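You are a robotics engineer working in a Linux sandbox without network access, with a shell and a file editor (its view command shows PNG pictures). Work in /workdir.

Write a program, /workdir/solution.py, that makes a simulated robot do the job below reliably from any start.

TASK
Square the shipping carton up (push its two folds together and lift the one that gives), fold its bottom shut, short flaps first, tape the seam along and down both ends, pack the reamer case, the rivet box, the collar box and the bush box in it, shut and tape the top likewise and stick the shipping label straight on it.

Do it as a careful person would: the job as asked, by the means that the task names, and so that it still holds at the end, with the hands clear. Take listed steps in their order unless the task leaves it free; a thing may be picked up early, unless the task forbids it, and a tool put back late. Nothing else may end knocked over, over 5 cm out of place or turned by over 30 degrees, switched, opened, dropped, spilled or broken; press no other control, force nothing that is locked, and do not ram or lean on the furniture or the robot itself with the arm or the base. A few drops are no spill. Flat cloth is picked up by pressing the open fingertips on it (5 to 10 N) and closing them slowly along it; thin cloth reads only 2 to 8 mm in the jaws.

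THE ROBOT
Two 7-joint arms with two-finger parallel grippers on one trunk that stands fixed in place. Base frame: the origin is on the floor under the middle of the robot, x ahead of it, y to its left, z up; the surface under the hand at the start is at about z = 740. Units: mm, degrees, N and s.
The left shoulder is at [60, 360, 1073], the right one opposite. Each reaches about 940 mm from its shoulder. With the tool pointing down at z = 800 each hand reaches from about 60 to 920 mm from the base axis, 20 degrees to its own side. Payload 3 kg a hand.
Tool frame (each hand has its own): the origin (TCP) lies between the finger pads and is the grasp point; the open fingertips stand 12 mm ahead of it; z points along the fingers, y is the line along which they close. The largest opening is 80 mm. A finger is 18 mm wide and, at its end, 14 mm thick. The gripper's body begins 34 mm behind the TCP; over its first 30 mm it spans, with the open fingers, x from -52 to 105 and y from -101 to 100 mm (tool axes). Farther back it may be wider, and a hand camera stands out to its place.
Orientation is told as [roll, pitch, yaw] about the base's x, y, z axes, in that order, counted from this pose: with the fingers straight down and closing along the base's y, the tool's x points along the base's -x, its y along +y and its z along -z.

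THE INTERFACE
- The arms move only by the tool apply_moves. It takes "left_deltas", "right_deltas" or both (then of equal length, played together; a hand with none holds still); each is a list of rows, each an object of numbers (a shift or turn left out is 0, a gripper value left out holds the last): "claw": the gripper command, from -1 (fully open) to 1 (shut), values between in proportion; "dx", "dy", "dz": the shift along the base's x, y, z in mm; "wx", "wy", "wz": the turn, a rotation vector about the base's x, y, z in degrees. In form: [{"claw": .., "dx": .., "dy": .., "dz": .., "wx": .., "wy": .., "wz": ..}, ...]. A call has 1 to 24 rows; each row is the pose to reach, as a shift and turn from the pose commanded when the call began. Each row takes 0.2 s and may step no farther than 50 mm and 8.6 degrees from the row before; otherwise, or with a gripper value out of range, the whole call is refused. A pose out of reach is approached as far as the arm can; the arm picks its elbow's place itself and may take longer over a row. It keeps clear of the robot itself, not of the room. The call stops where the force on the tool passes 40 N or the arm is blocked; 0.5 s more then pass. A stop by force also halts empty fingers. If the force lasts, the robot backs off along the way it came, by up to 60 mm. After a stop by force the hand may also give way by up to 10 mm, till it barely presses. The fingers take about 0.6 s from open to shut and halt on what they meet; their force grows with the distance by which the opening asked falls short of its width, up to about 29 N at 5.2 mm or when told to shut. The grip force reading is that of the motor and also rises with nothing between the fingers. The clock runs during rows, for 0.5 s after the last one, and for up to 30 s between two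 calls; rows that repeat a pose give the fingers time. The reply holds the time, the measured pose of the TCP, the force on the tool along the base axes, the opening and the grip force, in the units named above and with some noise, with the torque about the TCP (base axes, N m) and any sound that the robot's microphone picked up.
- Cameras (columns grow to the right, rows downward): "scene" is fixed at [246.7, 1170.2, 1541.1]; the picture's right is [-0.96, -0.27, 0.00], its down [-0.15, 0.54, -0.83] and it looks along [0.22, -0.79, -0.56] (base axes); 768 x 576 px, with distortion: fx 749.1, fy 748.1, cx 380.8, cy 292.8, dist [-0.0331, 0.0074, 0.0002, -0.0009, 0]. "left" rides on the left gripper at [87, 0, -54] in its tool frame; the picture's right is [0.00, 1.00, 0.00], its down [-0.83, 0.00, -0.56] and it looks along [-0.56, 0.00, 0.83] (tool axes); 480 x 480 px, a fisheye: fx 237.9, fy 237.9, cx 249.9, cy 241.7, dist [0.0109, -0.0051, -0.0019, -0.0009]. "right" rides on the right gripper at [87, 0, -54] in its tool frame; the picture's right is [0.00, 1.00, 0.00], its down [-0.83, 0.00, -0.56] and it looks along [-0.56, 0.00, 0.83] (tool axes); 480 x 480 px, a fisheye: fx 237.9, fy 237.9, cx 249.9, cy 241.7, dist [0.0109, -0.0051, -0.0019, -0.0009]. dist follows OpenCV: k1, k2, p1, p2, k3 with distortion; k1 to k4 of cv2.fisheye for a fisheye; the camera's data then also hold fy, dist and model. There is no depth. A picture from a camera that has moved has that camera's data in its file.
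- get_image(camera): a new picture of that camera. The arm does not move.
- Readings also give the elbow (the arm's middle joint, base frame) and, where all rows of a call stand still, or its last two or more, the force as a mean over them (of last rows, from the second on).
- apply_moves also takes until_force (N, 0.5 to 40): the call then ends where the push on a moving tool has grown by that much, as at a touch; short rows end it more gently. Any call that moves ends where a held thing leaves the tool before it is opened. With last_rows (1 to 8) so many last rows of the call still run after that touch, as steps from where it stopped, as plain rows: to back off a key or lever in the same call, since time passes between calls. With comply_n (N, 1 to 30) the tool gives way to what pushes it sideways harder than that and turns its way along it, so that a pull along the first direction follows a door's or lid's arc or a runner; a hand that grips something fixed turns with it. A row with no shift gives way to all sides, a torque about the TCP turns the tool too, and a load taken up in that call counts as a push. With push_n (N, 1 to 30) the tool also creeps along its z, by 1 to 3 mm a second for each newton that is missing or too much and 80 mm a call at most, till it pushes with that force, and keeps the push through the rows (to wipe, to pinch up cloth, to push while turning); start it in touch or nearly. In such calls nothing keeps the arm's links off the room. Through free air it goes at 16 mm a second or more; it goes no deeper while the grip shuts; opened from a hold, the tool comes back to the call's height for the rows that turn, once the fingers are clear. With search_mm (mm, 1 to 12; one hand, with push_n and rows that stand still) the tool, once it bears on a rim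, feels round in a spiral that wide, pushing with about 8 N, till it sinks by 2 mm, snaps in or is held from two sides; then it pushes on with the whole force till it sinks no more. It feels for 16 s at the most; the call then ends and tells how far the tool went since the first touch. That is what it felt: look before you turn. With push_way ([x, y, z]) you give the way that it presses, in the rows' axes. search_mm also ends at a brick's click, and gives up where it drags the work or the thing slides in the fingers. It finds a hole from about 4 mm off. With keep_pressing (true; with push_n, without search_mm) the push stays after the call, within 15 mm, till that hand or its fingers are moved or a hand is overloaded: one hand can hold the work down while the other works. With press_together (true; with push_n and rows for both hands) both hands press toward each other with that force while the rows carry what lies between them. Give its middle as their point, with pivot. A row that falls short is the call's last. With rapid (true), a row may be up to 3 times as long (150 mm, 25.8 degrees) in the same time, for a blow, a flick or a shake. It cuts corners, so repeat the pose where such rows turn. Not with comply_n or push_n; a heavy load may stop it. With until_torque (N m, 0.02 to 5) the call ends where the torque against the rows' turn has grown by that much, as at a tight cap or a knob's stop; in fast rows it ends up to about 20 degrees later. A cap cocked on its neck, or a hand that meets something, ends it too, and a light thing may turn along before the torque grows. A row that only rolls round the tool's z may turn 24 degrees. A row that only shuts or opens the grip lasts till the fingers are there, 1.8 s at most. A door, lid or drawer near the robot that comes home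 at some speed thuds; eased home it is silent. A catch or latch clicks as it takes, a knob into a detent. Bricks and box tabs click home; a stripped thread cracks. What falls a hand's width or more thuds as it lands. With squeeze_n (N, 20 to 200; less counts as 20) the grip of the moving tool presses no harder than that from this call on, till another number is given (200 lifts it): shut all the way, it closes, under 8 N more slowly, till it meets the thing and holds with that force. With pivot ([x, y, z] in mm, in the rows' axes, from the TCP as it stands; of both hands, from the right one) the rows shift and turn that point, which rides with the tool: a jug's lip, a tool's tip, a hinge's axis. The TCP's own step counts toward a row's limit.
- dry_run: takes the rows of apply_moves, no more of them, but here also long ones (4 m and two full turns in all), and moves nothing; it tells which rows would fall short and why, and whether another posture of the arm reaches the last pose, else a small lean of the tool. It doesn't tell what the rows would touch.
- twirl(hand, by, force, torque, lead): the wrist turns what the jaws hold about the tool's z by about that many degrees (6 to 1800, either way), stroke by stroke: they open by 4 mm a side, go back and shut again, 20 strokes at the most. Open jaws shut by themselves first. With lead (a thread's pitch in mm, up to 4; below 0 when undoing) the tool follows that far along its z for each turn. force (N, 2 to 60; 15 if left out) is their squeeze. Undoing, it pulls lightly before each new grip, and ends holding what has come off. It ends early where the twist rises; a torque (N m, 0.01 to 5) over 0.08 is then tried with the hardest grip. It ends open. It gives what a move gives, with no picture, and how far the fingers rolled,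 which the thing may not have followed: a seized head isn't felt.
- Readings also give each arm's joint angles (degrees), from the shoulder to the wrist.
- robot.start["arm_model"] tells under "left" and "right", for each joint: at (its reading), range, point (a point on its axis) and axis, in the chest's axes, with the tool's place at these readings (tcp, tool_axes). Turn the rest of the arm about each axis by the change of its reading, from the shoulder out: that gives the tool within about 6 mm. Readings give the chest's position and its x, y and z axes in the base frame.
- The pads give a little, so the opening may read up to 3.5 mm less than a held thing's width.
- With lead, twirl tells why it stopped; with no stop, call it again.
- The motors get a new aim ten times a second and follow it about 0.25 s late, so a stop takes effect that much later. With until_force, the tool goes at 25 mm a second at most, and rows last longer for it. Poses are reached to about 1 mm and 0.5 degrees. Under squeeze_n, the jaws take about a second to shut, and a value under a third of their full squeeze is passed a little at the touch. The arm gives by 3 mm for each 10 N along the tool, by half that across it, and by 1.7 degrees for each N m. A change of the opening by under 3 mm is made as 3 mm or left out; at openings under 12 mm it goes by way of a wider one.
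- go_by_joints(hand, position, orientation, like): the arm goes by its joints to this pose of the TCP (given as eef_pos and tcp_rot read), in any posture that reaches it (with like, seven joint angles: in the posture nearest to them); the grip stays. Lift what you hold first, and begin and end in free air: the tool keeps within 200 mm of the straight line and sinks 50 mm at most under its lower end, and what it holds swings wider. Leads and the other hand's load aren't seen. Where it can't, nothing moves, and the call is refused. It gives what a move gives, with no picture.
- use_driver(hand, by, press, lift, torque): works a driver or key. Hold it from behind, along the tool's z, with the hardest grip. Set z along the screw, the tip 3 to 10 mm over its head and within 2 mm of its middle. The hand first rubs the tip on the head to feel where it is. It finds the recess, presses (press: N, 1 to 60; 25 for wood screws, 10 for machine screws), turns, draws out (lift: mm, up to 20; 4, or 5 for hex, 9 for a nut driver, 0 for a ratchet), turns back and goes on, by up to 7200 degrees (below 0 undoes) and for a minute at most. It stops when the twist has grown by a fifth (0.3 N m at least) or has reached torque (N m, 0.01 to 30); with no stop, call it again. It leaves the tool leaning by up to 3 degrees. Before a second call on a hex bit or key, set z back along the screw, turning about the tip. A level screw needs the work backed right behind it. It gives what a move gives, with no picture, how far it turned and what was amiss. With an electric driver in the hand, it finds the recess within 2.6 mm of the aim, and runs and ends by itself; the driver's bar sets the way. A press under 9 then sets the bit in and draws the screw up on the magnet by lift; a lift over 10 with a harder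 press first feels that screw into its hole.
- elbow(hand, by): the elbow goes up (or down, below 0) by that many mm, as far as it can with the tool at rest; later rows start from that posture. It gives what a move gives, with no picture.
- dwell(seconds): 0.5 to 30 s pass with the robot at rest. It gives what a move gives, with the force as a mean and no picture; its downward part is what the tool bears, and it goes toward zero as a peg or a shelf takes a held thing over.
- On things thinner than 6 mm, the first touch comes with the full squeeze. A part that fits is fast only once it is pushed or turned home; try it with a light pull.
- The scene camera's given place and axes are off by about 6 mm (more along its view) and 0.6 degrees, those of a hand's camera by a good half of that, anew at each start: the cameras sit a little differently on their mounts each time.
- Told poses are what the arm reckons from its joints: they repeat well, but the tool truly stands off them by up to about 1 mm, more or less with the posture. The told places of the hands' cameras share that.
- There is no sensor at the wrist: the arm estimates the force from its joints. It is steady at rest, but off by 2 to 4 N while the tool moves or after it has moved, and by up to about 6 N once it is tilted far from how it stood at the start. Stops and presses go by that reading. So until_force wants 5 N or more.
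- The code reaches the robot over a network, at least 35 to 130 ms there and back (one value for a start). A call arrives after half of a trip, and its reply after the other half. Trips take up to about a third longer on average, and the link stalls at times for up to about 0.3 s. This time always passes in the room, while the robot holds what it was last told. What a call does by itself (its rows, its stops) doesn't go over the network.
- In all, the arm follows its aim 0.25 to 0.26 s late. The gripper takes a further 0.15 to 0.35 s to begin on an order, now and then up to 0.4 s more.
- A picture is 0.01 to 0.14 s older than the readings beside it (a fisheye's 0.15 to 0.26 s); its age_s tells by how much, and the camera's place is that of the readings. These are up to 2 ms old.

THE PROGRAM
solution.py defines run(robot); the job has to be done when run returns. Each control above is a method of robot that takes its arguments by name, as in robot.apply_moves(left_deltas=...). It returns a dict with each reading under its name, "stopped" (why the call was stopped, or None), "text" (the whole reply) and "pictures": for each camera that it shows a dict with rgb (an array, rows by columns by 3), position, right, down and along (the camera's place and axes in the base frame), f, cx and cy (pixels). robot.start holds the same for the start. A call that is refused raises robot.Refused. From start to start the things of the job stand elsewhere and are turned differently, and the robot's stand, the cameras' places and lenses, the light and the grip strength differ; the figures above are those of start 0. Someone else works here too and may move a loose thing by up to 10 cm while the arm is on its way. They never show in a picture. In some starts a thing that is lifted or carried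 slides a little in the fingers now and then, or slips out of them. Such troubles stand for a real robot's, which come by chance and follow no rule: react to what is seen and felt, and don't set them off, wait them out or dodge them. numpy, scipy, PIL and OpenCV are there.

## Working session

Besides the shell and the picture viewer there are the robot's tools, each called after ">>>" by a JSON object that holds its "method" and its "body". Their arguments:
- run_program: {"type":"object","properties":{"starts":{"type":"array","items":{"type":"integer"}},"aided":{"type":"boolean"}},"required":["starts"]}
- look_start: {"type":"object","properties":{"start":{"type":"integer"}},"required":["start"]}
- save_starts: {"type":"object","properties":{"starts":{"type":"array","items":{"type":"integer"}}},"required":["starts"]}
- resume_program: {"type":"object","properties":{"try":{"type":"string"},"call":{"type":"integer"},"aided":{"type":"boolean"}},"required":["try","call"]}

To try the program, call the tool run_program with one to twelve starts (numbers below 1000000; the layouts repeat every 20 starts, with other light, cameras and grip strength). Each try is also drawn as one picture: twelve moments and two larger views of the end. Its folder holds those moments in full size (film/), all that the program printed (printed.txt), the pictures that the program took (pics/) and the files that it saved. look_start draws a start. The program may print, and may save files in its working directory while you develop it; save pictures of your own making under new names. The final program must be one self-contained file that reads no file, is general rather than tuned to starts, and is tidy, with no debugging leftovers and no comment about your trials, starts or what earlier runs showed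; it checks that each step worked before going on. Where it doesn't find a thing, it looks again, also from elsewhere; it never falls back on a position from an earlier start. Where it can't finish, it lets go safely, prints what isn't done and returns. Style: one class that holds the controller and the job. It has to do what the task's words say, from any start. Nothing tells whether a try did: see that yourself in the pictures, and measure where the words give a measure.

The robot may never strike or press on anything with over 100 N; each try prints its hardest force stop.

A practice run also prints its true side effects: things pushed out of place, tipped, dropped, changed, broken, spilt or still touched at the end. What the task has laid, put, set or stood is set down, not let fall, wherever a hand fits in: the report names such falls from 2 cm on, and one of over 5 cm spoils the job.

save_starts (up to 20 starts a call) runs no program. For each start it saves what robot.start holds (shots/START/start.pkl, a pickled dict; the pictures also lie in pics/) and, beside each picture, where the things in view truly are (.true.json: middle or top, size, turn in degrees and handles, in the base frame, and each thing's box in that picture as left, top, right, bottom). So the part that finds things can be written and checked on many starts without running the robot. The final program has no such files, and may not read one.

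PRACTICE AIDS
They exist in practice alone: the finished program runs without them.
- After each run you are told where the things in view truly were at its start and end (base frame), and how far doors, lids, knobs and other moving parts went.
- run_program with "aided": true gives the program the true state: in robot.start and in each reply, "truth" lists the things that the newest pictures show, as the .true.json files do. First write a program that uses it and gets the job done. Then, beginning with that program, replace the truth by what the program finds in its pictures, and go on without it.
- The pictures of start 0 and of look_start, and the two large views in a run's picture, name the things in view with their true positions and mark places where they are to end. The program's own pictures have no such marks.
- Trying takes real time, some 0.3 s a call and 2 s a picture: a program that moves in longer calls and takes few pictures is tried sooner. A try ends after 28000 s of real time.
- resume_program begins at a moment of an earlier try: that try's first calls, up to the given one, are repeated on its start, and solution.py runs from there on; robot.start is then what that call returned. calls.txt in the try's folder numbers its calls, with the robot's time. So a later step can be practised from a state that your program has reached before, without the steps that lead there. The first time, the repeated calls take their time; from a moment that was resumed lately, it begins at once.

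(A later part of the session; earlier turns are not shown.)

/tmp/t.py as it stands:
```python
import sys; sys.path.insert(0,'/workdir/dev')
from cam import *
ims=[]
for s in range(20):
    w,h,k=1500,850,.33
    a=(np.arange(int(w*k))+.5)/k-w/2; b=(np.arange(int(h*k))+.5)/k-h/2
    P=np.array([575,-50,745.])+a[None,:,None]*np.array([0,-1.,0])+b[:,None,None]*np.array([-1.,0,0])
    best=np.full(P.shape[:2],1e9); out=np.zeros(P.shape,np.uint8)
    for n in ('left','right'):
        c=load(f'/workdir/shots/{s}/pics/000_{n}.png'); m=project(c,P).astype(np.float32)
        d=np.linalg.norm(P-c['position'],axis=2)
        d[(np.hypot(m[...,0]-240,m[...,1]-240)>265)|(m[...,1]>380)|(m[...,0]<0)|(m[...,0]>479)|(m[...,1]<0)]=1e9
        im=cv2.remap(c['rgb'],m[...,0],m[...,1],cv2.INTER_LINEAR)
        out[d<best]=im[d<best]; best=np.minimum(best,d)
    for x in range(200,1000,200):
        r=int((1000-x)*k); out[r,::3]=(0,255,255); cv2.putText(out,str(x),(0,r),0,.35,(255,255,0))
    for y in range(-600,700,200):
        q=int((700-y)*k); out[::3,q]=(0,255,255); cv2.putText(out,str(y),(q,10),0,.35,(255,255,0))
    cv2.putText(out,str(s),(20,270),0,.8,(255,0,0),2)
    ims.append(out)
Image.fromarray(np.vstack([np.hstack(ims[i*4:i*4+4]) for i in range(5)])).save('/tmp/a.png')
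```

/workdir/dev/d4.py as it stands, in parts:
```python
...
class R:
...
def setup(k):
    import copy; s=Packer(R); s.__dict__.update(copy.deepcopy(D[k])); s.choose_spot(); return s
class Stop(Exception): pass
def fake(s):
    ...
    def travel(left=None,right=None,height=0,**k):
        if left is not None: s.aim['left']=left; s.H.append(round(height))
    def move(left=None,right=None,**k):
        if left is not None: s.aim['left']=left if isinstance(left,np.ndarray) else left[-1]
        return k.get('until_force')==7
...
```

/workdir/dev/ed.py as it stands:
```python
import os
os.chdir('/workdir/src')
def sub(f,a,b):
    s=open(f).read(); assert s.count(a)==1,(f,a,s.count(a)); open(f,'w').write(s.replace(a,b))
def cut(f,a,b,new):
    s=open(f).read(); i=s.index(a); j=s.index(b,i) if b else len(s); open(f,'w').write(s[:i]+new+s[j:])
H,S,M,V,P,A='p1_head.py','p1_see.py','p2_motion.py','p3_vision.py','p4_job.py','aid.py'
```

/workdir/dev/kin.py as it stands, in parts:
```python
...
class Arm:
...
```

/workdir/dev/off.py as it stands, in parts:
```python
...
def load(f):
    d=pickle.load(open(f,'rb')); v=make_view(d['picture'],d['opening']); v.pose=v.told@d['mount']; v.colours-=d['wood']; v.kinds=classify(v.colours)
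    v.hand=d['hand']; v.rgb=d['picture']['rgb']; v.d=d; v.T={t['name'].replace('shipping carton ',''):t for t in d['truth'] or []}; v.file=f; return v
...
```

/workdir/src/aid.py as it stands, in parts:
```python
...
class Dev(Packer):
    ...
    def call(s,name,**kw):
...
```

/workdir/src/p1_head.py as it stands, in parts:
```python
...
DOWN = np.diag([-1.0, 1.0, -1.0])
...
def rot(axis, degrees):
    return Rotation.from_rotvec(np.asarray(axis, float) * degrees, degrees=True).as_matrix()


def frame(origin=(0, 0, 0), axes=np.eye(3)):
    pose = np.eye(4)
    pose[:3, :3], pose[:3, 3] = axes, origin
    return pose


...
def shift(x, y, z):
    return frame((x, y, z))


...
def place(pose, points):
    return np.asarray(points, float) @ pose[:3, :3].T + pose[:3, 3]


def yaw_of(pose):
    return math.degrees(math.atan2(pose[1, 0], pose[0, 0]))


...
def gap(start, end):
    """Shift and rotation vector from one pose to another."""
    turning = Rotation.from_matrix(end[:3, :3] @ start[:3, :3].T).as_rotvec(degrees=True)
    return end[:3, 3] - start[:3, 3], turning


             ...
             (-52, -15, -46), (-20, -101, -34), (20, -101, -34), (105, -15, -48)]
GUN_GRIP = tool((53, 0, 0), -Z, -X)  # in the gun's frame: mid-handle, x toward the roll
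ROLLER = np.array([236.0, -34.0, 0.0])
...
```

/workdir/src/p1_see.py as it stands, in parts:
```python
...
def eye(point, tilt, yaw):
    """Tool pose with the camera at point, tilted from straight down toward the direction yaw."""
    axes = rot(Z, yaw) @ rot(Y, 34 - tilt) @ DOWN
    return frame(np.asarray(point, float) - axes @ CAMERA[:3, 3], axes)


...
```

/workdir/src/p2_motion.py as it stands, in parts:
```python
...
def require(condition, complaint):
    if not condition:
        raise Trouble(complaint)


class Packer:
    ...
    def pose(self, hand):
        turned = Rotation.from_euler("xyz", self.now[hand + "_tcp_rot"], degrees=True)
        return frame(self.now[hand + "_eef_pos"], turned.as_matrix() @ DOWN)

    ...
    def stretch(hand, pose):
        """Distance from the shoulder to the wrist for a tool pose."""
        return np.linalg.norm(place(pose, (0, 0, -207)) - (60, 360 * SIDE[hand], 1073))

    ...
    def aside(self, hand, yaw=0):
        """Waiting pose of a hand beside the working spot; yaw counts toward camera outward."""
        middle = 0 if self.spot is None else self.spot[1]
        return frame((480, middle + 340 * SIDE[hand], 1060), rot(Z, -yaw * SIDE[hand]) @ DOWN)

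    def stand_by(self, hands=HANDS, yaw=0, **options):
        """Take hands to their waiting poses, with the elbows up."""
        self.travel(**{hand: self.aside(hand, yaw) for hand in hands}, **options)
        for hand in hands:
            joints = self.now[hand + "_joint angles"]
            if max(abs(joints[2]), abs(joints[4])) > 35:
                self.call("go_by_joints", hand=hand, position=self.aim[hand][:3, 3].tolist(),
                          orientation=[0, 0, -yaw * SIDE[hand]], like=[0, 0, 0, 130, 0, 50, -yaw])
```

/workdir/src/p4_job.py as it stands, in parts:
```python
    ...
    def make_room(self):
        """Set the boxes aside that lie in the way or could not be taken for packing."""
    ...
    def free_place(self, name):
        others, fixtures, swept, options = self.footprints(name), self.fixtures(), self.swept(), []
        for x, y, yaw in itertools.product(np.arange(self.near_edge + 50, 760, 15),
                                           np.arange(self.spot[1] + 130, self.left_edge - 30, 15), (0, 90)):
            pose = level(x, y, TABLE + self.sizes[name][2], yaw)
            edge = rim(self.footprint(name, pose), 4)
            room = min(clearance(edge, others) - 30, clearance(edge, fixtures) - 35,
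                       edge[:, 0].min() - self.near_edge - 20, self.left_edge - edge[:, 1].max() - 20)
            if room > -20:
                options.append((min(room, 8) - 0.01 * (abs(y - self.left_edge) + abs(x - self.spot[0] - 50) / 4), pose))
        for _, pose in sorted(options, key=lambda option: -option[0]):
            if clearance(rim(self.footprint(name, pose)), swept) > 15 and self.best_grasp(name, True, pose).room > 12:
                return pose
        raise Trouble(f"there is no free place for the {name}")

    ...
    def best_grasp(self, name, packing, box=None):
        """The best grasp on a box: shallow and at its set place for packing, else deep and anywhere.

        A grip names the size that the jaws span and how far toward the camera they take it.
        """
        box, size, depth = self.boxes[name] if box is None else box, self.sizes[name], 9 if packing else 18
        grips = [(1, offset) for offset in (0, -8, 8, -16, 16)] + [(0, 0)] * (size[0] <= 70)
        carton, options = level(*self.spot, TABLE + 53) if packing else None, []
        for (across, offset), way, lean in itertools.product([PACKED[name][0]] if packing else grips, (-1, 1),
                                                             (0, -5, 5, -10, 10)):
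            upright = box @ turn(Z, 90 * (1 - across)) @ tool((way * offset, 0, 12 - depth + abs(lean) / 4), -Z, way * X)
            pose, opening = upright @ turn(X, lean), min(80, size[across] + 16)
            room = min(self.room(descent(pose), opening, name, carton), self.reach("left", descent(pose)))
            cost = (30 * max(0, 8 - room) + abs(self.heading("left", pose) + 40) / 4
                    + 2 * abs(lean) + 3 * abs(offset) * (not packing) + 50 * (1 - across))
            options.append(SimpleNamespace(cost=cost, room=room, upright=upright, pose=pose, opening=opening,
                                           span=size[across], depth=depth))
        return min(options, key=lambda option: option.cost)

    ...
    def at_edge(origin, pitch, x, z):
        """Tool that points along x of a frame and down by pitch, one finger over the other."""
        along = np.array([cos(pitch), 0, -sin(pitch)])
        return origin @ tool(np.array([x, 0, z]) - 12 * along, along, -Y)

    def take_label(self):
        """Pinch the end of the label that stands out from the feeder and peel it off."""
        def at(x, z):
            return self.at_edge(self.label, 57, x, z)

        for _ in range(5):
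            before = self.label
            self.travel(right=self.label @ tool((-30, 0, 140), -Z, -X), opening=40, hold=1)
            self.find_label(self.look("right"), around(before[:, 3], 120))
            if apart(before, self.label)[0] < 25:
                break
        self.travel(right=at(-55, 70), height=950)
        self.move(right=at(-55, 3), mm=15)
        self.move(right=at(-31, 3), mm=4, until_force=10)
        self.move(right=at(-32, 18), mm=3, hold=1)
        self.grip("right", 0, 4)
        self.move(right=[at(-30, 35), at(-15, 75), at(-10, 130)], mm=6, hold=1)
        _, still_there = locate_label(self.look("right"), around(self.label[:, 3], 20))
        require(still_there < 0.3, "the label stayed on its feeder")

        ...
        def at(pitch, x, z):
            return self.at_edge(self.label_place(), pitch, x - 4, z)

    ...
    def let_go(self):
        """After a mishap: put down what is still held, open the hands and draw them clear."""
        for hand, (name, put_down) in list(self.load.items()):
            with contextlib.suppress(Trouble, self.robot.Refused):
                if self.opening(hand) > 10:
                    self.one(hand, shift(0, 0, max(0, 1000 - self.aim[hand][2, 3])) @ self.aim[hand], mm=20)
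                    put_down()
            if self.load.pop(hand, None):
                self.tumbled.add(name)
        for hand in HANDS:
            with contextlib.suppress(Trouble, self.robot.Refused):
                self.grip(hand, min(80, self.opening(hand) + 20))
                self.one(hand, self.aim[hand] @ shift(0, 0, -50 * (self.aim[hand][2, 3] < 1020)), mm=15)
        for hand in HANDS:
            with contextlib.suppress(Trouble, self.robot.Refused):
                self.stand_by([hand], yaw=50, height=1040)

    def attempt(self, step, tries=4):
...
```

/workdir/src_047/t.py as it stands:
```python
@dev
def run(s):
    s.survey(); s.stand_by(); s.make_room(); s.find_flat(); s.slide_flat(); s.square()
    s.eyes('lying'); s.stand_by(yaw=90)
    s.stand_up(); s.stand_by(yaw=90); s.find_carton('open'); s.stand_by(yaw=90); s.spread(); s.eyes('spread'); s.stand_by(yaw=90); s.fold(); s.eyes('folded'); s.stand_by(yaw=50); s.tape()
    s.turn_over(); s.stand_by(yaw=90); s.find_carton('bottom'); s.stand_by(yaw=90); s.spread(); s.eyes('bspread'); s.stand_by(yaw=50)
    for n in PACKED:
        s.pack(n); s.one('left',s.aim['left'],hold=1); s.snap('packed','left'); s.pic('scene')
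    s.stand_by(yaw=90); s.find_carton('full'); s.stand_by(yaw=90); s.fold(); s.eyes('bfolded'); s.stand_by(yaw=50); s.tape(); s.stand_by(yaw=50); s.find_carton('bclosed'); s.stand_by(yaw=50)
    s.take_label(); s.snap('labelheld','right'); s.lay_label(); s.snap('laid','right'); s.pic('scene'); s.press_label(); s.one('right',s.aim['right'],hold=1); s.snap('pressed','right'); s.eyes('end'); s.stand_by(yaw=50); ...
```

View /workdir/runs/050_start37/film.png

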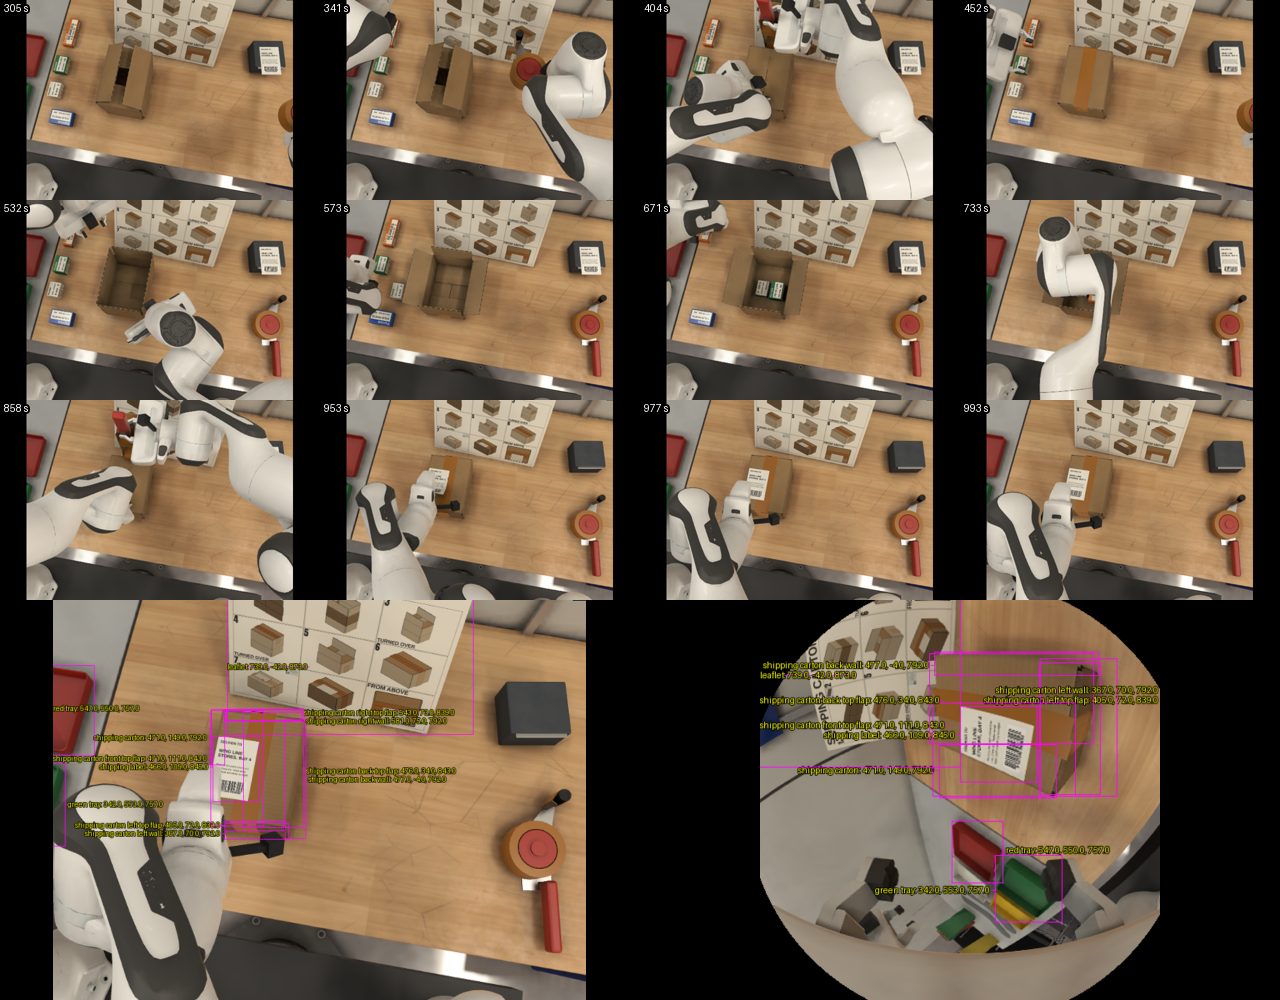

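```bash
cd /workdir; grep "label\|^#30[79]\|^#32[57]" runs/050_start37/log.txt | grep "^#" | sed 's/M\[[^]]*\]//g; s/F\[[^]]*\]//g; s/  */ /g' | cut -c1-130; grep "label" runs/047_start24/log.txt | grep "^#" | sed 's/M\[[^]]*\]//g; s/F\[[^]]*\]//g; s/  */ /g' | cut -c1-130; cd dev; python3 -c "
from kin import *
a=Arm('right'); print(a.rng, a.at); print(a.P.round(), a.A.round(2)); print(Arm('left').rng)"; ls /workdir/*.png /workdir/dev/*.png /tmp/*.png 2>/dev/null | head -30
```

```text
#307 t=691.3 hover L [317 301 871] [ -5 0 -90] o71 Q[ 59 -37 -64 174 -52 44 -44] 
#309 t=693.0 pick L [333 304 825] [ -5 0 -90] o71 Q[ 75 -17 -79 171 -46 24 -49] left hand out of reach, approached as far as the a
#325 t=721.0 hover L [318 305 870] [ -5 0 -90] o71 Q[ -33 -34 60 174 50 43 -112] 
#327 t=723.4 pick L [317 301 797] [ -5 0 -90] o71 Q[ -86 -5 109 174 36 11 -102] 
#405 t=926.0 take_label R [ 643 -456 955] [ 0 0 10] o40 Q[ -2 15 -8 117 3 48 -22] 
#407 t=930.1 take_label R [ 613 -462 895] [-33 0 100] o40 Q[ -40 19 37 134 75 -1 -184] 
#408 t=931.8 take_label R [ 613 -461 828] [-33 0 100] o40 Q[ 7 26 -13 126 109 14 -209] 
#409 t=933.6 take_label R [ 636 -458 828] [-33 0 100] o40 Q[ 7 28 -12 123 104 13 -203] 
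#410 t=935.7 take_label R [ 636 -458 843] [-33 0 100] o40 Q[ 7 26 -12 124 101 12 -200] 
#411 t=937.7 take_label R [ 635 -458 843] [-33 0 100] o0 Q[ 7 26 -12 124 101 12 -200] 
#412 t=942.8 take_label R [ 656 -454 955] [-33 0 100] o0 Q[ 13 13 -18 129 63 13 -163] 
#414 t=947.8 lay_label R [439 110 962] [-55 0 92] o0 Q[ 109 49 -50 98 147 -32 -169] 
#415 t=953.2 lay_label R [425 109 878] [-43 0 92] o0 Q[ 96 49 -35 96 148 -31 -171] 
#416 t=954.6 lay_label R [425 110 873] [-40 0 92] o0 Q[ 90 46 -27 95 145 -33 -171] 
#417 t=956.3 lay_label R [425 110 873] [-40 0 92] o9 Q[ 90 46 -27 95 145 -33 -171] 
#418 t=958.9 lay_label R [401 109 886] [-40 0 92] o9 Q[ 96 45 -32 98 150 -33 -173] 
#419 t=960.2 lay_label R [380 107 914] [-40 0 92] o9 Q[ 105 44 -44 100 163 -33 -184] right hand out of reach, approached as far as
#354 t=692.4 take_label R [ 664 -327 955] [ 0 0 -5] o40 Q[ 4 17 -1 113 0 50 8] 
#356 t=697.0 take_label R [ 633 -326 896] [-33 0 85] o40 Q[ 27 21 -34 130 -79 -10 -5] 
#357 t=699.4 take_label R [ 633 -326 828] [-33 0 85] o40 Q[ 44 41 -50 132 -55 -26 -16] 
#358 t=701.2 take_label R [ 656 -327 829] [-33 0 85] o40 Q[ 37 40 -45 126 -59 -23 -14] 
#359 t=703.2 take_label R [ 655 -327 843] [-33 0 85] o40 Q[ 36 36 -43 127 -62 -20 -13] 
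#360 t=705.4 take_label R [ 658 -328 849] [-34 0 85] o0 Q[ 37 37 -45 127 -61 -21 -14] 
#361 t=710.4 take_label R [ 677 -329 955] [-33 0 85] o0 Q[ -9 14 6 130 -46 4 -43] 
#363 t=714.0 lay_label R [509 94 962] [-55 0 90] o0 Q[ 34 18 19 121 -93 44 35] 
#364 t=719.5 lay_label R [496 94 879] [-44 0 90] o0 Q[ 30 27 22 119 -90 39 33] 
#365 t=720.9 lay_label R [496 94 877] [-41 0 90] o0 Q[ 28 27 22 118 -86 38 30] 
#366 t=723.6 lay_label R [496 94 877] [-41 0 90] o8 Q[ 29 27 22 118 -87 38 31] 
#367 t=726.2 lay_label R [471 94 886] [-40 0 90] o8 Q[ 29 24 23 122 -84 38 30] 
#368 t=728.0 lay_label R [421 93 954] [-40 0 90] o8 Q[ 29 11 28 129 -71 40 23] 
#371 t=732.1 press_label R [577 94 917] [0 0 0] o20 Q[ 20 36 25 93 -18 55 52] 
#372 t=733.1 press_label R [576 94 872] [0 0 0] o20 Q[ 22 40 23 93 -19 50 53] 
#373 t=735.2 press_label R [577 93 858] [0 0 0] o20 Q[ 21 42 24 93 -21 49 54] stopped in row 8 (right hand): the force on the tool
#374 t=736.1 press_label R [577 94 872] [0 0 0] o20 Q[ 21 41 24 93 -21 51 53] 
#375 t=737.0 press_label R [539 94 872] [0 0 0] o20 Q[ 21 36 25 101 -20 47 56] 
#376 t=739.1 press_label R [540 94 858] [0 0 0] o20 Q[ 22 38 24 101 -21 46 56] stopped in row 8 (right hand): the force on the too
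#377 t=740.0 press_label R [539 93 872] [0 0 0] o20 Q[ 21 36 25 101 -20 47 56] 
#378 t=740.8 press_label R [500 92 871] [0 0 0] o20 Q[ 22 32 26 109 -20 44 58] 
#379 t=742.9 press_label R [500 94 858] [0 0 0] o20 Q[ 22 34 25 108 -20 43 59] stopped in row 8 (right hand): the force on the too
#380 t=743.7 press_label R [500 93 872] [0 0 0] o20 Q[ 22 32 26 108 -19 44 58] 
#381 t=744.9 press_label R [499 93 967] [0 0 0] o20 Q[ 20 23 29 107 -13 54 54] 
[[-164.  164.]
 [ -99.   99.]
 [-164.  164.]
 [   6.  174.]
 [-164.  164.]
 [ -33.  179.]
 [-209.  119.]] [  5.3   4.7   3.3 111.3  -0.3  64.    8.7]
[[  60. -360. 1073.]
 [  60. -360. 1073.]
 [  86. -358. 1388.]
 [ 167. -345. 1381.]
 [ 544. -288. 1287.]
 [ 544. -288. 1287.]
 [ 631. -275. 1180.]] [[ 0.   0.   1. ]
 [-0.1  1.   0. ]
 [ 0.1  0.   1. ]
 [-0.1  1.   0. ]
 [ 0.9  0.1 -0.4]
 [-0.1  1.   0. ]
 [ 0.   0.  -1. ]]
[[-164.  164.]
 [ -99.   99.]
 [-164.  164.]
 [   6.  174.]
 [-164.  164.]
 [ -33.  179.]
 [-209.  119.]]
/tmp/a.png
/tmp/b.png
/tmp/c.png
/tmp/m.png
/tmp/m0.png
/tmp/m1.png
```

```bash
cd /workdir/dev; cat > kin2.py <<'E'
from d4 import *
Rot=Rotation
class Arm:
    def __init__(s,h):
        st=pickle.load(open('/workdir/shots/16/start.pkl','rb')); m=st['arm_model'][h]
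        s.at=np.array(m['at']); s.rng=np.array(m['range']); s.P=np.array(m['point'])+[0,0,1073]; s.A=np.array(m['axis']); s.A/=np.linalg.norm(s.A,axis=1)[:,None]
        s.T0=frame(np.array(m['tcp'])+[0,0,1073],Rot.from_matrix(np.array(m['tool_axes']).T).as_matrix())
    def fk(s,q):
        T=np.eye(4); P=[];A=[]
        for i in range(7):
            P.append(place(T,s.P[i])); A.append(T[:3,:3]@s.A[i]); R=rot(s.A[i],q[i]-s.at[i]); T=T@frame(s.P[i]-R@s.P[i],R)
        return T@s.T0,np.array(P),np.array(A)
    def ik(s,G,like,n=60,q=None):
        like=np.array(like,float); q=like.copy() if q is None else q
        for it in range(n):
            T,P,A=s.fk(q); d,w=gap(T,G); e=np.r_[d/300,np.radians(w)]
            J=np.vstack([np.cross(A,T[:3,3]-P).T/300,A.T]); Ji=J.T@np.linalg.inv(J@J.T+1e-4*np.eye(6))
            dq=Ji@e+(np.eye(7)-Ji@J)@np.radians(like-q)*.3*(it<n-8)
            dq*=min(1,.2/(np.abs(dq).max()+1e-9)); q=np.clip(q+np.degrees(dq),s.rng[:,0],s.rng[:,1])
        T,P,A=s.fk(q); d,w=gap(T,G)
        return q,np.linalg.norm(d)+np.linalg.norm(w),P
E
cat > g3.py <<'E'
from kin2 import *
a=Arm('right')
for k in range(20):
    s=setup(k); out=[]
    for z in (130,3):
        q,e,P=a.ik(s.at_edge(s.label,57,-45,z),[-45,40,60,125,-90,35,-20]); out+=[q.round().astype(int),round(e),P[3].round().astype(int)]
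    print(k,round(yaw_of(s.label)),*out)
E
python3 g3.py
```

```text
0 15 [-49  49  65 110 -81  31 -44] 0 [ 288 -509 1254] [-40  59  52 105 -98  25 -32] 0 [ 330 -500 1193]
1 7 [-49  42  65 116 -84  31 -28] 0 [ 271 -489 1286] [ -40   54   53  111 -106   30  -14] 0 [ 322 -493 1216]
2 -7 [-67  32  65 125 -83  25 -23] 0 [ 206 -510 1323] [ -56   48   52  120 -111   28   -4] 0 [ 264 -547 1247]
3 0 [-92  36  88 143 -94  27 -20] 0 [ 137 -549 1328] [ -69   44   62  137 -124   28    3] 0 [ 217 -566 1272]
4 -5 [-68  28  68 131 -84  23 -19] 0 [ 196 -493 1339] [ -57   47   55  125 -114   29    0] 0 [ 260 -542 1256]
5 1 [-62  50  63 107 -78  31 -48] 0 [ 250 -560 1248] [-52  59  49 101 -93  22 -36] 0 [ 292 -557 1190]
6 0 [-82  30  73 135 -85  18 -31] 0 [ 162 -527 1335] [ -66   46   55  127 -118   22   -8] 0 [ 226 -572 1258]
7 0 [-78  39  68 125 -80  22 -43] 0 [ 181 -563 1298] [ -63   49   49  117 -107   17  -22] 0 [ 242 -575 1239]
8 -11 [-62  23  70 132 -83  28  -5] 0 [ 199 -455 1353] [ -50   44   57  128 -112   37   13] 0 [ 276 -509 1268]
9 21 [-68  58  71 110 -74  32 -73] 0 [ 240 -592 1216] [-57  64  55 105 -85  20 -65] 0 [ 281 -580 1170]
10 -15 [-55  31  64 123 -83  34  -7] 0 [ 231 -476 1326] [ -46   47   53  119 -107   37    8] 0 [ 292 -506 1250]
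11 10 [-65  52  67 110 -77  30 -58] 0 [ 243 -573 1240] [-54  59  50 104 -91  20 -47] 0 [ 288 -564 1189]
12 22 [-83  58  76 121 -74  31 -78] 0 [ 176 -627 1222] [-69  60  55 115 -85  16 -70] 0 [ 231 -612 1192]
13 -25 [-60  20  65 131 -79  32   2] 0 [ 197 -445 1357] [ -50   42   54  126 -107   41   19] 0 [ 271 -505 1276]
14 -31 [-58   9  61 137 -71  26   5] 0 [ 167 -395 1379] [ -52   38   56  132 -107   42   26] 0 [ 254 -501 1295]
15 0 [-91  35  87 143 -94  26 -20] 0 [ 138 -546 1330] [ -69   44   61  136 -123   28    2] 0 [ 217 -567 1271]
16 0 [-72  36  67 125 -82  23 -35] 0 [ 198 -539 1309] [ -59   49   51  118 -109   21  -15] 0 [ 256 -561 1240]
17 10 [-95  47  78 133 -80  24 -61] 0 [ 120 -609 1275] [ -69   46   47  124 -107    7  -35] 0 [ 209 -587 1254]
18 31 [-98  62  84 136 -75  33 -87] 0 [ 100 -652 1214] [-79  54  55 130 -87  10 -77] 0 [ 182 -623 1223]
19 -8 [-70  27  67 130 -83  21 -19] 0 [ 189 -496 1341] [ -59   46   54  125 -114   28    0] 0 [ 251 -550 1258]
```

```bash
cd /workdir/dev; cat > _e.py <<'E'
from ed import *
cut(M,'''        for hand in hands:
            joints = self.now''',None,'''        for hand in hands:
            joints = self.now[hand + "_joint angles"]
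            if max(abs(joints[2]), abs(joints[4])) > 35:
                self.go_by_joints(hand, self.aside(hand, yaw), ELBOW_UP)

    def go_by_joints(self, hand, goal, like):
        """Go to a pose through free air, into the posture nearest to the given joint angles."""
        angles = Rotation.from_matrix(goal[:3, :3] @ DOWN).as_euler("xyz", degrees=True)
        reply = self.call("go_by_joints", hand=hand, position=goal[:3, 3].tolist(),
                          orientation=angles.tolist(), like=like)
        self.aim[hand] = self.pose(hand) if reply["stopped"] else goal
        require(not reply["stopped"], reply["stopped"])
''')
sub(H,'GUN_GRIP = ','ELBOW_UP, ELBOW_OUT = [0, 0, 0, 130, 0, 50, -45], [-45, 40, 60, 125, -90, 35, -20]  # joint angles\nGUN_GRIP = ')
sub(P,'''        self.travel(right=at(-55, 70), height=950)
        self.move(right=at(-55, 3), mm=15)
''','''        self.go_by_joints("right", at(-55, 130), ELBOW_OUT)
        self.move(right=at(-55, 3), mm=20)
''')
sub(P,'''                self.stand_by([hand], yaw=50, height=1040)
''','''                self.travel(**{hand: self.aside(hand, 50)}, height=1040)
            with contextlib.suppress(Trouble, self.robot.Refused):
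                if self.aim[hand][2, 3] > 850:
                    self.go_by_joints(hand, self.aside(hand, 50), ELBOW_UP)
''')
sub(P,'''                    + 2 * abs(lean) + 3 * abs(offset) * (not packing) + 50 * (1 - across))
''','''                    + max(0, 310 - self.stretch("left", shift(0, 0, 90) @ pose))
                    + 2 * abs(lean) + 3 * abs(offset) * (not packing) + 50 * (1 - across))
''')
sub(P,'''                options.append((min(room, 8) - 0.01 * (abs(y - self.left_edge) + abs(x - self.spot[0] - 50) / 4), pose))
''','''                cramped = max(0, 320 - math.hypot(x - 60, y - 360))
                remote = abs(y - self.left_edge) + abs(x - self.spot[0] - 50) / 4
                options.append((min(room, 8) - 0.3 * cramped - 0.01 * remote, pose))
''')
E
python3 _e.py; cat > d4b.py <<'E'
from d4 import *
for k in range(20):
    s=setup(k); fake(s); op=s.pick; L=[]
    def pick(n,g): L.append(round(s.stretch('left',shift(0,0,90)@g.pose))); return op(n,g)
    s.pick=pick
    try: s.make_room()
    except Trouble as e: s.out.append(str(e))
    G=[s.best_grasp(n,True) for n in s.boxes]
    print(k,s.out,L,'| pack',[(round(g.room),round(s.stretch('left',shift(0,0,90)@g.pose))) for g in G], [s.boxes[n][:2,3].round().astype(int).tolist() for n in s.boxes] if s.near_edge<230 else '',s.left_edge)
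E
python3 d4b.py
```

```text
0 ['col 53', 'rea 14'] [679, 769] | pack [(75, 449), (46, 589), (39, 587), (43, 691)]  612.0
1 ['rea 71', 'riv 8'] [375, 268] | pack [(84, 666), (12, 531), (84, 343), (98, 523)] [[693, 546], [592, 347], [379, 453], [543, 561]] 616.0
2 ['col 19', 'riv 115'] [496, 425] | pack [(16, 367), (54, 650), (17, 377), (65, 534)]  464.0
3 ['bus 32', 'rea 24', 'DRAG col [240. 347.]->[325. 378.]'] [539, 582] | pack [(43, 336), (8, 282), (20, 527), (95, 656)] [[388, 287], [325, 378], [573, 461], [708, 461]] 516.0
4 ['bus 60', 'riv 38', 'col 75'] [361, 394, 490] | pack [(74, 419), (21, 639), (18, 534), (6, 541)]  464.0
5 ['col 92', 'rea 68', 'riv 122'] [599, 476, 633] | pack [(20, 652), (34, 549), (91, 375), (22, 699)]  416.0
6 ['col 24', 'riv 32', 'bus 96', 'rea 28'] [601, 390, 485, 661] | pack [(69, 438), (21, 553), (18, 657), (20, 325)]  464.0
7 ['riv 133', 'rea 35'] [427, 747] | pack [(25, 552), (76, 374), (9, 572), (87, 696)]  412.0
8 ['bus 36', 'rea 63', 'riv 99'] [387, 511, 359] | pack [(67, 327), (21, 430), (20, 543), (95, 669)] [[352, 494], [484, 437], [577, 509], [712, 509]] 564.0
9 ['rea 72'] [614] | pack [(13, 476), (17, 501), (9, 361), (98, 624)]  468.0
10 ['col 58'] [517] | pack [(33, 372), (34, 616), (61, 362), (74, 501)]  568.0
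11 ['bus 40'] [624] | pack [(108, 381), (13, 673), (87, 552), (44, 563)]  464.0
12 ['riv 46', 'col 69'] [468, 677] | pack [(69, 552), (24, 666), (6, 440), (64, 405)]  412.0
13 ['bus 66', 'rea 59'] [372, 503] | pack [(26, 286), (44, 424), (20, 514), (83, 382)] [[309, 337], [495, 332], [562, 452], [427, 467]] 516.0
14 ['rea 64', 'bus 40', 'col 58', 'riv 11'] [402, 304, 318, 516] | pack [(39, 472), (34, 622), (20, 340), (20, 471)] [[528, 304], [678, 409], [393, 409], [528, 409]] 468.0
15 ['riv 84', 'bus 29', 'rea 39'] [344, 536, 639] | pack [(20, 532), (68, 357), (24, 613), (20, 517)] [[577, 456], [431, 398], [682, 456], [577, 366]] 516.0
16 ['rea 15'] [722] | pack [(36, 514), (15, 609), (80, 340), (41, 549)]  464.0
17 ['col 83', 'bus 33', 'rea 13', 'riv 123'] [343, 500, 577, 421] | pack [(20, 600), (21, 468), (18, 364), (20, 618)] [[648, 274], [528, 349], [423, 364], [678, 364]] 416.0
18 ['bus 27', 'riv 71', 'rea 10'] [425, 529, 678] | pack [(86, 644), (18, 330), (20, 520), (95, 384)] [[697, 402], [368, 202], [577, 402], [442, 402]] 464.0
19 ['rea 63'] [539] | pack [(21, 325), (72, 454), (46, 306), (74, 577)]  512.0
```

```bash
cd /workdir/src; cat t.py; ./mk t.py
```

```text
@dev
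def run(s):
    s.work(); s.pic('scene')
```

>>> {"method": "run_program", "body": {"starts": [38,34,23,33], "aided": true}}

```text
start 38: the program ran to its end; ended at 924 s after 444 calls; force stops 0; side effects: none; picture: runs/051_start38/film.png
truly, at the start (base frame, mm): shipping carton middle [414.0, -50.0, 742.0], turned -104.0 degrees; reamer case middle [625.0, -40.0, 752.0], turned -93.0 degrees; shipping carton inside top [371.0, -39.0, 818.0], turned -104.0 degrees; rivet box middle [544.0, 151.0, 758.0], turned -99.0 degrees; collar box middle [365.0, 202.0, 758.0], turned 81.0 degrees; bush box middle [469.0, 248.0, 757.0], turned -94.0 degrees; shipping label middle [646.0, -398.0, 815.0], turned -59.0 degrees; label feeder middle [669.0, -385.0, 777.0], turned -59.0 degrees; shipping carton back top flap middle [464.0, -217.0, 751.0], turned to 0.0 degrees (shut 90.0, open 0.0); leaflet middle [791.0, -69.0, 873.0], turned -89.0 degrees; shipping carton left wall middle [421.0, -20.0, 748.0], turned to 2.0 degrees (shut 90.0, open 0.0); red tape gun middle [391.0, -455.0, 769.0], turned -4.0 degrees; shipping carton back wall middle [378.0, -195.0, 751.0], turned to 178.0 degrees (shut 90.0, open 0.0); shipping carton left top flap middle [504.0, -41.0, 748.0], turned to 0.0 degrees (shut 90.0, open 0.0); shipping carton front top flap middle [500.0, -71.0, 742.0], turned to 0.0 degrees (shut 90.0, open 0.0); shipping carton left bottom flap middle [339.0, 0.0, 748.0], turned to 0.0 degrees (shut 90.0, open 0.0)
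truly, at the end (base frame, mm): shipping carton middle [527.0, 111.0, 792.0], turned 0.0 degrees; shipping label middle [525.0, 72.0, 845.0], turned -89.0 degrees; red tape gun middle [391.0, -452.0, 769.0], turned -3.0 degrees; label feeder middle [669.0, -385.0, 777.0], turned -59.0 degrees; shipping carton front top flap middle [528.0, 73.0, 843.0], turned to 90.2 degrees (shut 90.0, open 0.0); shipping carton back top flap middle [532.0, -4.0, 843.0], turned to 90.1 degrees (shut 90.0, open 0.0); shipping carton back wall middle [533.0, -43.0, 792.0], turned to 91.8 degrees (shut 90.0, open 0.0); red tray middle [547.0, 600.0, 757.0], turned -90.0 degrees; shipping carton left top flap middle [461.0, 35.0, 839.0], turned to 89.9 degrees (shut 90.0, open 0.0); green tray middle [342.0, 603.0, 757.0], turned -90.0 degrees; shipping carton right top flap middle [599.0, 33.0, 839.0], turned to 89.9 degrees (shut 90.0, open 0.0); shipping carton left wall middle [423.0, 34.0, 792.0], turned to 88.2 degrees (shut 90.0, open 0.0)
truly, parts that move: shipping carton back top flap turns from 90 (shut) to 0 (open) degrees: 0 at the start, -88.8 to 90.3 on the way, 90.1 at the end; shipping carton left wall turns from 90 (shut) to 0 (open) degrees: 2 at the start, 2 to 135 on the way, 88.2 at the end; shipping carton back wall turns from 90 (shut) to 0 (open) degrees: 178 at the start, 45 to 178 on the way, 91.8 at the end; shipping carton left top flap turns from 90 (shut) to 0 (open) degrees: 0 at the start, 0 to 101.4 on the way, 89.9 at the end; shipping carton front top flap turns from 90 (shut) to 0 (open) degrees: 0 at the start, -88.7 to 90.3 on the way, 90.2 at the end; shipping carton left bottom flap turns from 90 (shut) to 0 (open) degrees: 0 at the start, 0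 to 101.1 on the way, 89.7 at the end; shipping carton back bottom flap turns from 90 (shut) to 0 (open) degrees: 0 at the start, -89.7 to 90.3 on the way, 90 at the end; shipping carton front bottom flap turns from 90 (shut) to 0 (open) degrees: 0 at the start, -89.9 to 90.3 on the way, 90.1 at the end
Trouble: stopped in row 6 (left hand): the held thing left the tool
Trouble: stopped in row 3 (left hand): the held thing left the tool
Trouble: the carton cannot be found
The carton is packed, taped and labelled.

start 34: the program ran to its end; ended at 655 s after 318 calls; force stops 0; side effects: none; picture: runs/051_start34/film.png
truly, at the start (base frame, mm): shipping carton middle [377.0, -59.0, 742.0], turned -89.0 degrees; reamer case middle [457.0, 288.0, 752.0], turned -137.0 degrees; shipping carton inside top [333.0, -60.0, 818.0], turned -89.0 degrees; rivet box middle [578.0, 226.0, 758.0], turned -101.0 degrees; collar box middle [308.0, 158.0, 758.0], turned -179.0 degrees; bush box middle [329.0, 259.0, 757.0], turned 126.0 degrees; shipping label middle [651.0, -352.0, 815.0], turned -121.0 degrees; label feeder middle [674.0, -366.0, 777.0], turned -121.0 degrees; shipping carton back top flap middle [469.0, -207.0, 751.0], turned to 0.0 degrees (shut 90.0, open 0.0); shipping carton right top flap middle [465.0, -238.0, 744.0], turned to -0.0 degrees (shut 90.0, open 0.0); leaflet middle [734.0, 62.0, 873.0], turned -91.0 degrees; shipping carton back wall middle [380.0, -209.0, 751.0], turned to 178.0 degrees (shut 90.0, open 0.0); red tape gun middle [412.0, -432.0, 769.0], turned 13.0 degrees; shipping carton front top flap middle [466.0, -58.0, 742.0], turned to 0.0 degrees (shut 90.0, open 0.0); shipping carton right wall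 middle [380.0, -239.0, 744.0], turned to 2.0 degrees (shut 90.0, open 0.0); shipping carton left top flap middle [462.0, -28.0, 748.0], turned to 0.0 degrees (shut 90.0, open 0.0)
truly, at the end (base frame, mm): shipping carton middle [426.0, 166.0, 866.0], turned 174.0 degrees; reamer case middle [532.0, 410.0, 752.0], turned -179.0 degrees; shipping carton inside top [418.0, 89.0, 911.0], turned 174.0 degrees; rivet box middle [531.0, 304.0, 758.0], turned -90.0 degrees; collar box middle [681.0, 410.0, 758.0], turned 180.0 degrees; bush box middle [397.0, 410.0, 757.0], turned 180.0 degrees; shipping label middle [651.0, -352.0, 815.0], turned -121.0 degrees; shipping carton front bottom flap middle [422.0, 128.0, 917.0], turned to 89.9 degrees (shut 90.0, open 0.0); shipping carton back wall middle [403.0, 14.0, 866.0], turned to 92.6 degrees (shut 90.0, open 0.0); shipping carton left bottom flap middle [483.0, 84.0, 913.0], turned to 89.7 degrees (shut 90.0, open 0.0); label feeder middle [674.0, -366.0, 777.0], turned -121.0 degrees; shipping carton back bottom flap middle [407.0, 52.0, 917.0], turned to 89.9 degrees (shut 90.0, open 0.0); red tape gun middle [352.0, 72.0, 957.0], turned 1.0 degrees; shipping carton right bottom flap middle [346.0, 96.0, 913.0], turned to 89.7 degrees (shut 90.0, open 0.0); red tray middle [547.0, 600.0, 757.0], turned -90.0 degrees; shipping carton front top flap middle [426.0, 164.0, 778.0], turned to 2.7 degrees (shut 90.0, open 0.0)
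truly, parts that move: shipping carton back top flap turns from 90 (shut) to 0 (open) degrees: 0 at the start, -1.6 to 2.6 on the way, -0.1 at the end; shipping carton right top flap turns from 90 (shut) to 0 (open) degrees: -0 at the start, -0 to 0.1 on the way, 0.1 at the end; shipping carton back wall turns from 90 (shut) to 0 (open) degrees: 178 at the start, 45.2 to 178 on the way, 92.6 at the end; shipping carton front top flap turns from 90 (shut) to 0 (open) degrees: 0 at the start, 0 to 2.8 on the way, 2.7 at the end; shipping carton right wall turns from 90 (shut) to 0 (open) degrees: 2 at the start, 2 to 134.8 on the way, 87.4 at the end; shipping carton left top flap turns from 90 (shut) to 0 (open) degrees: 0 at the start, 0 to 0 on the way, 0 at the end; shipping carton back bottom flap turns from 90 (shut) to 0 (open) degrees: 0 at the start, -90.3 to 90.3 on the way, 89.9 at the end; shipping carton right bottom flap turns from 90 (shut) to 0 (open) degrees: -0 at the start, -0 to 104.2 on the way, 89.7 at the end
Trouble: the fingers did not close on the bush box
Trouble: a pose is out of reach
Trouble: stopped in row 4 (right hand): the held thing left the tool
Trouble: the tape gun cannot be found
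Trouble: the tape gun cannot be found
Trouble: the tape gun cannot be found
Not done: tape the bottom; turn the carton over; pack the bush box; pack the collar box; pack the reamer case; pack the rivet box; shut the top; tape the top; stick the label on; put the tape gun back

start 23: the program ran to its end; ended at 811 s after 380 calls; force stops 1, the hardest at 40 N; side effects: none; picture: runs/051_start23/film.png
truly, at the start (base frame, mm): shipping carton middle [402.0, 20.0, 742.0], turned -90.0 degrees; reamer case middle [592.0, 120.0, 752.0], turned 67.0 degrees; shipping carton inside top [357.0, 20.0, 818.0], turned -90.0 degrees; rivet box middle [389.0, 286.0, 758.0], turned -100.0 degrees; collar box middle [243.0, 345.0, 758.0], turned -82.0 degrees; bush box middle [592.0, 274.0, 757.0], turned 96.0 degrees; shipping label middle [627.0, -335.0, 815.0], turned -90.0 degrees; shipping carton back top flap middle [491.0, -130.0, 751.0], turned to 0.0 degrees (shut 90.0, open 0.0); shipping carton back wall middle [402.0, -130.0, 751.0], turned to 178.0 degrees (shut 90.0, open 0.0); shipping carton front top flap middle [491.0, 20.0, 742.0], turned to 0.0 degrees (shut 90.0, open 0.0); shipping carton left top flap middle [487.0, 50.0, 748.0], turned to 0.0 degrees (shut 90.0, open 0.0); shipping carton back bottom flap middle [313.0, -130.0, 751.0], turned to 0.0 degrees (shut 90.0, open 0.0); shipping carton left wall middle [402.0, 50.0, 748.0], turned to 2.0 degrees (shut 90.0, open 0.0); label feeder middle [653.0, -335.0, 777.0], turned -90.0 degrees; leaflet middle [781.0, 15.0, 873.0], turned -90.0 degrees; shipping carton front bottom flap middle [313.0, 20.0, 742.0], turned to 0.0 degrees (shut 90.0, open 0.0)
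truly, at the end (base frame, mm): shipping carton middle [522.0, 123.0, 792.0], turned 0.0 degrees; reamer case middle [444.0, 461.0, 752.0], turned -180.0 degrees; shipping carton inside top [522.0, 47.0, 748.0], turned 0.0 degrees; rivet box middle [389.0, 286.0, 758.0], turned -100.0 degrees; collar box middle [268.0, 359.0, 758.0], turned -91.0 degrees; bush box middle [523.0, 76.0, 762.0], turned 0.0 degrees; shipping label middle [627.0, -335.0, 815.0], turned -90.0 degrees; shipping carton front top flap middle [522.0, 152.0, 868.0], turned to -48.8 degrees (shut 90.0, open 0.0); shipping carton back top flap middle [525.0, -59.0, 868.0], turned to -49.2 degrees (shut 90.0, open 0.0); red tape gun middle [410.0, -423.0, 769.0], turned 1.0 degrees; label feeder middle [653.0, -335.0, 777.0], turned -90.0 degrees; shipping carton back wall middle [525.0, -30.0, 792.0], turned to 91.4 degrees (shut 90.0, open 0.0); shipping carton left top flap middle [417.0, 47.0, 877.0], turned to 0.1 degrees (shut 90.0, open 0.0); shipping carton right top flap middle [630.0, 46.0, 877.0], turned to -0.3 degrees (shut 90.0, open 0.0); red tray middle [547.0, 650.0, 757.0], turned -90.0 degrees; green tray middle [342.0, 653.0, 757.0], turned -90.0 degrees
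truly, parts that move: shipping carton back top flap turns from 90 (shut) to 0 (open) degrees: 0 at the start, -89.5 to 3.4 on the way, -49.2 at the end; shipping carton back wall turns from 90 (shut) to 0 (open) degrees: 178 at the start, 45.2 to 178 on the way, 91.4 at the end; shipping carton front top flap turns from 90 (shut) to 0 (open) degrees: 0 at the start, -88.7 to 3.4 on the way, -48.8 at the end; shipping carton left top flap turns from 90 (shut) to 0 (open) degrees: 0 at the start, 0 to 0.1 on the way, 0.1 at the end; shipping carton back bottom flap turns from 90 (shut) to 0 (open) degrees: 0 at the start, -90.1 to 90.3 on the way, 90 at the end; shipping carton left wall turns from 90 (shut) to 0 (open) degrees: 2 at the start, 2 to 134.8 on the way, 88.6 at the end; shipping carton front bottom flap turns from 90 (shut) to 0 (open) degrees: 0 at the start, -90 to 90.3 on the way, 90.2 at the end; shipping carton left bottom flap turns from 90 (shut) to 0 (open) degrees: 0 at the start, 0 to 102.5 on the way, 89.8 at the end
Trouble: stopped in row 3 (left hand): the force on the tool passed its limit at 40 N (the readings are from after the stop)
Trouble: a pose is out of reach
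Trouble: there is no room to grasp the collar box
Trouble: a pose is out of reach
Trouble: a pose is out of reach
Trouble: a pose is out of reach
Not done: pack the collar box; pack the reamer case; pack the rivet box; shut the top; tape the top; stick the label on; put the tape gun back

start 33: the program ran to its end; ended at 1320 s after 642 calls; force stops 1, the hardest at 43 N; side effects: none; picture: runs/051_start33/film.png
truly, at the start (base frame, mm): shipping carton middle [522.0, 33.0, 742.0], turned -101.0 degrees; reamer case middle [537.0, 205.0, 752.0], turned 18.0 degrees; shipping carton inside top [478.0, 41.0, 818.0], turned -101.0 degrees; rivet box middle [309.0, 338.0, 758.0], turned -95.0 degrees; collar box middle [494.0, 333.0, 758.0], turned 39.0 degrees; bush box middle [392.0, 192.0, 757.0], turned 166.0 degrees; shipping label middle [685.0, -335.0, 815.0], turned -115.0 degrees; shipping carton back wall middle [494.0, -115.0, 751.0], turned to 178.0 degrees (shut 90.0, open 0.0); shipping carton back bottom flap middle [406.0, -98.0, 751.0], turned to 0.0 degrees (shut 90.0, open 0.0); shipping carton back top flap middle [581.0, -131.0, 751.0], turned to 0.0 degrees (shut 90.0, open 0.0); shipping carton left wall middle [527.0, 62.0, 748.0], turned to 2.0 degrees (shut 90.0, open 0.0); shipping carton front bottom flap middle [434.0, 49.0, 742.0], turned to 0.0 degrees (shut 90.0, open 0.0); shipping carton left bottom flap middle [444.0, 78.0, 748.0], turned to 0.0 degrees (shut 90.0, open 0.0); shipping carton front top flap middle [609.0, 16.0, 742.0], turned to 0.0 degrees (shut 90.0, open 0.0); shipping carton left top flap middle [611.0, 46.0, 748.0], turned to 0.0 degrees (shut 90.0, open 0.0); leaflet middle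 [777.0, 2.0, 873.0], turned -94.0 degrees
truly, at the end (base frame, mm): shipping carton middle [506.0, 131.0, 792.0], turned -1.0 degrees; shipping label middle [500.0, 92.0, 845.0], turned -90.0 degrees; red tape gun middle [406.0, -376.0, 769.0], turned 12.0 degrees; shipping carton front top flap middle [505.0, 93.0, 843.0], turned to 90.2 degrees (shut 90.0, open 0.0); label feeder middle [709.0, -346.0, 777.0], turned -115.0 degrees; shipping carton back top flap middle [507.0, 16.0, 843.0], turned to 90.1 degrees (shut 90.0, open 0.0); shipping carton back wall middle [507.0, -23.0, 792.0], turned to 91.2 degrees (shut 90.0, open 0.0); shipping carton left top flap middle [438.0, 56.0, 839.0], turned to 89.9 degrees (shut 90.0, open 0.0); red tray middle [547.0, 650.0, 757.0], turned -90.0 degrees; shipping carton right top flap middle [575.0, 53.0, 839.0], turned to 89.9 degrees (shut 90.0, open 0.0); green tray middle [342.0, 653.0, 757.0], turned -90.0 degrees; shipping carton left wall middle [399.0, 55.0, 792.0], turned to 88.8 degrees (shut 90.0, open 0.0)
truly, parts that move: shipping carton back wall turns from 90 (shut) to 0 (open) degrees: 178 at the start, 45 to 178 on the way, 91.2 at the end; shipping carton back bottom flap turns from 90 (shut) to 0 (open) degrees: 0 at the start, -89.6 to 90.3 on the way, 90 at the end; shipping carton back top flap turns from 90 (shut) to 0 (open) degrees: 0 at the start, -88.7 to 90.3 on the way, 90.1 at the end; shipping carton left wall turns from 90 (shut) to 0 (open) degrees: 2 at the start, 2 to 135 on the way, 88.8 at the end; shipping carton front bottom flap turns from 90 (shut) to 0 (open) degrees: 0 at the start, -90.1 to 90.3 on the way, 90 at the end; shipping carton left bottom flap turns from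 90 (shut) to 0 (open) degrees: 0 at the start, 0 to 100.8 on the way, 89.7 at the end; shipping carton front top flap turns from 90 (shut) to 0 (open) degrees: 0 at the start, -89.3 to 90.3 on the way, 90.2 at the end; shipping carton left top flap turns from 90 (shut) to 0 (open) degrees: 0 at the start, -0.3 to 102.3 on the way, 89.9 at the end
Trouble: stopped in row 3 (left hand): the held thing left the tool
Trouble: a pose is out of reach
Trouble: the tape does not run along the seam and down both ends
Trouble: a pose is out of reach
Trouble: stopped in row 3 (left hand): the held thing left the tool
Trouble: a pose is out of reach
Trouble: a pose is out of reach
Trouble: stopped in row 17 (right hand): the force on the tool passed its limit at 43 N (the readings are from after the stop)
Trouble: stopped in row 9 (right hand): the held thing left the tool
Trouble: it found no way there; nothing moved
The carton is packed, taped and labelled.
```

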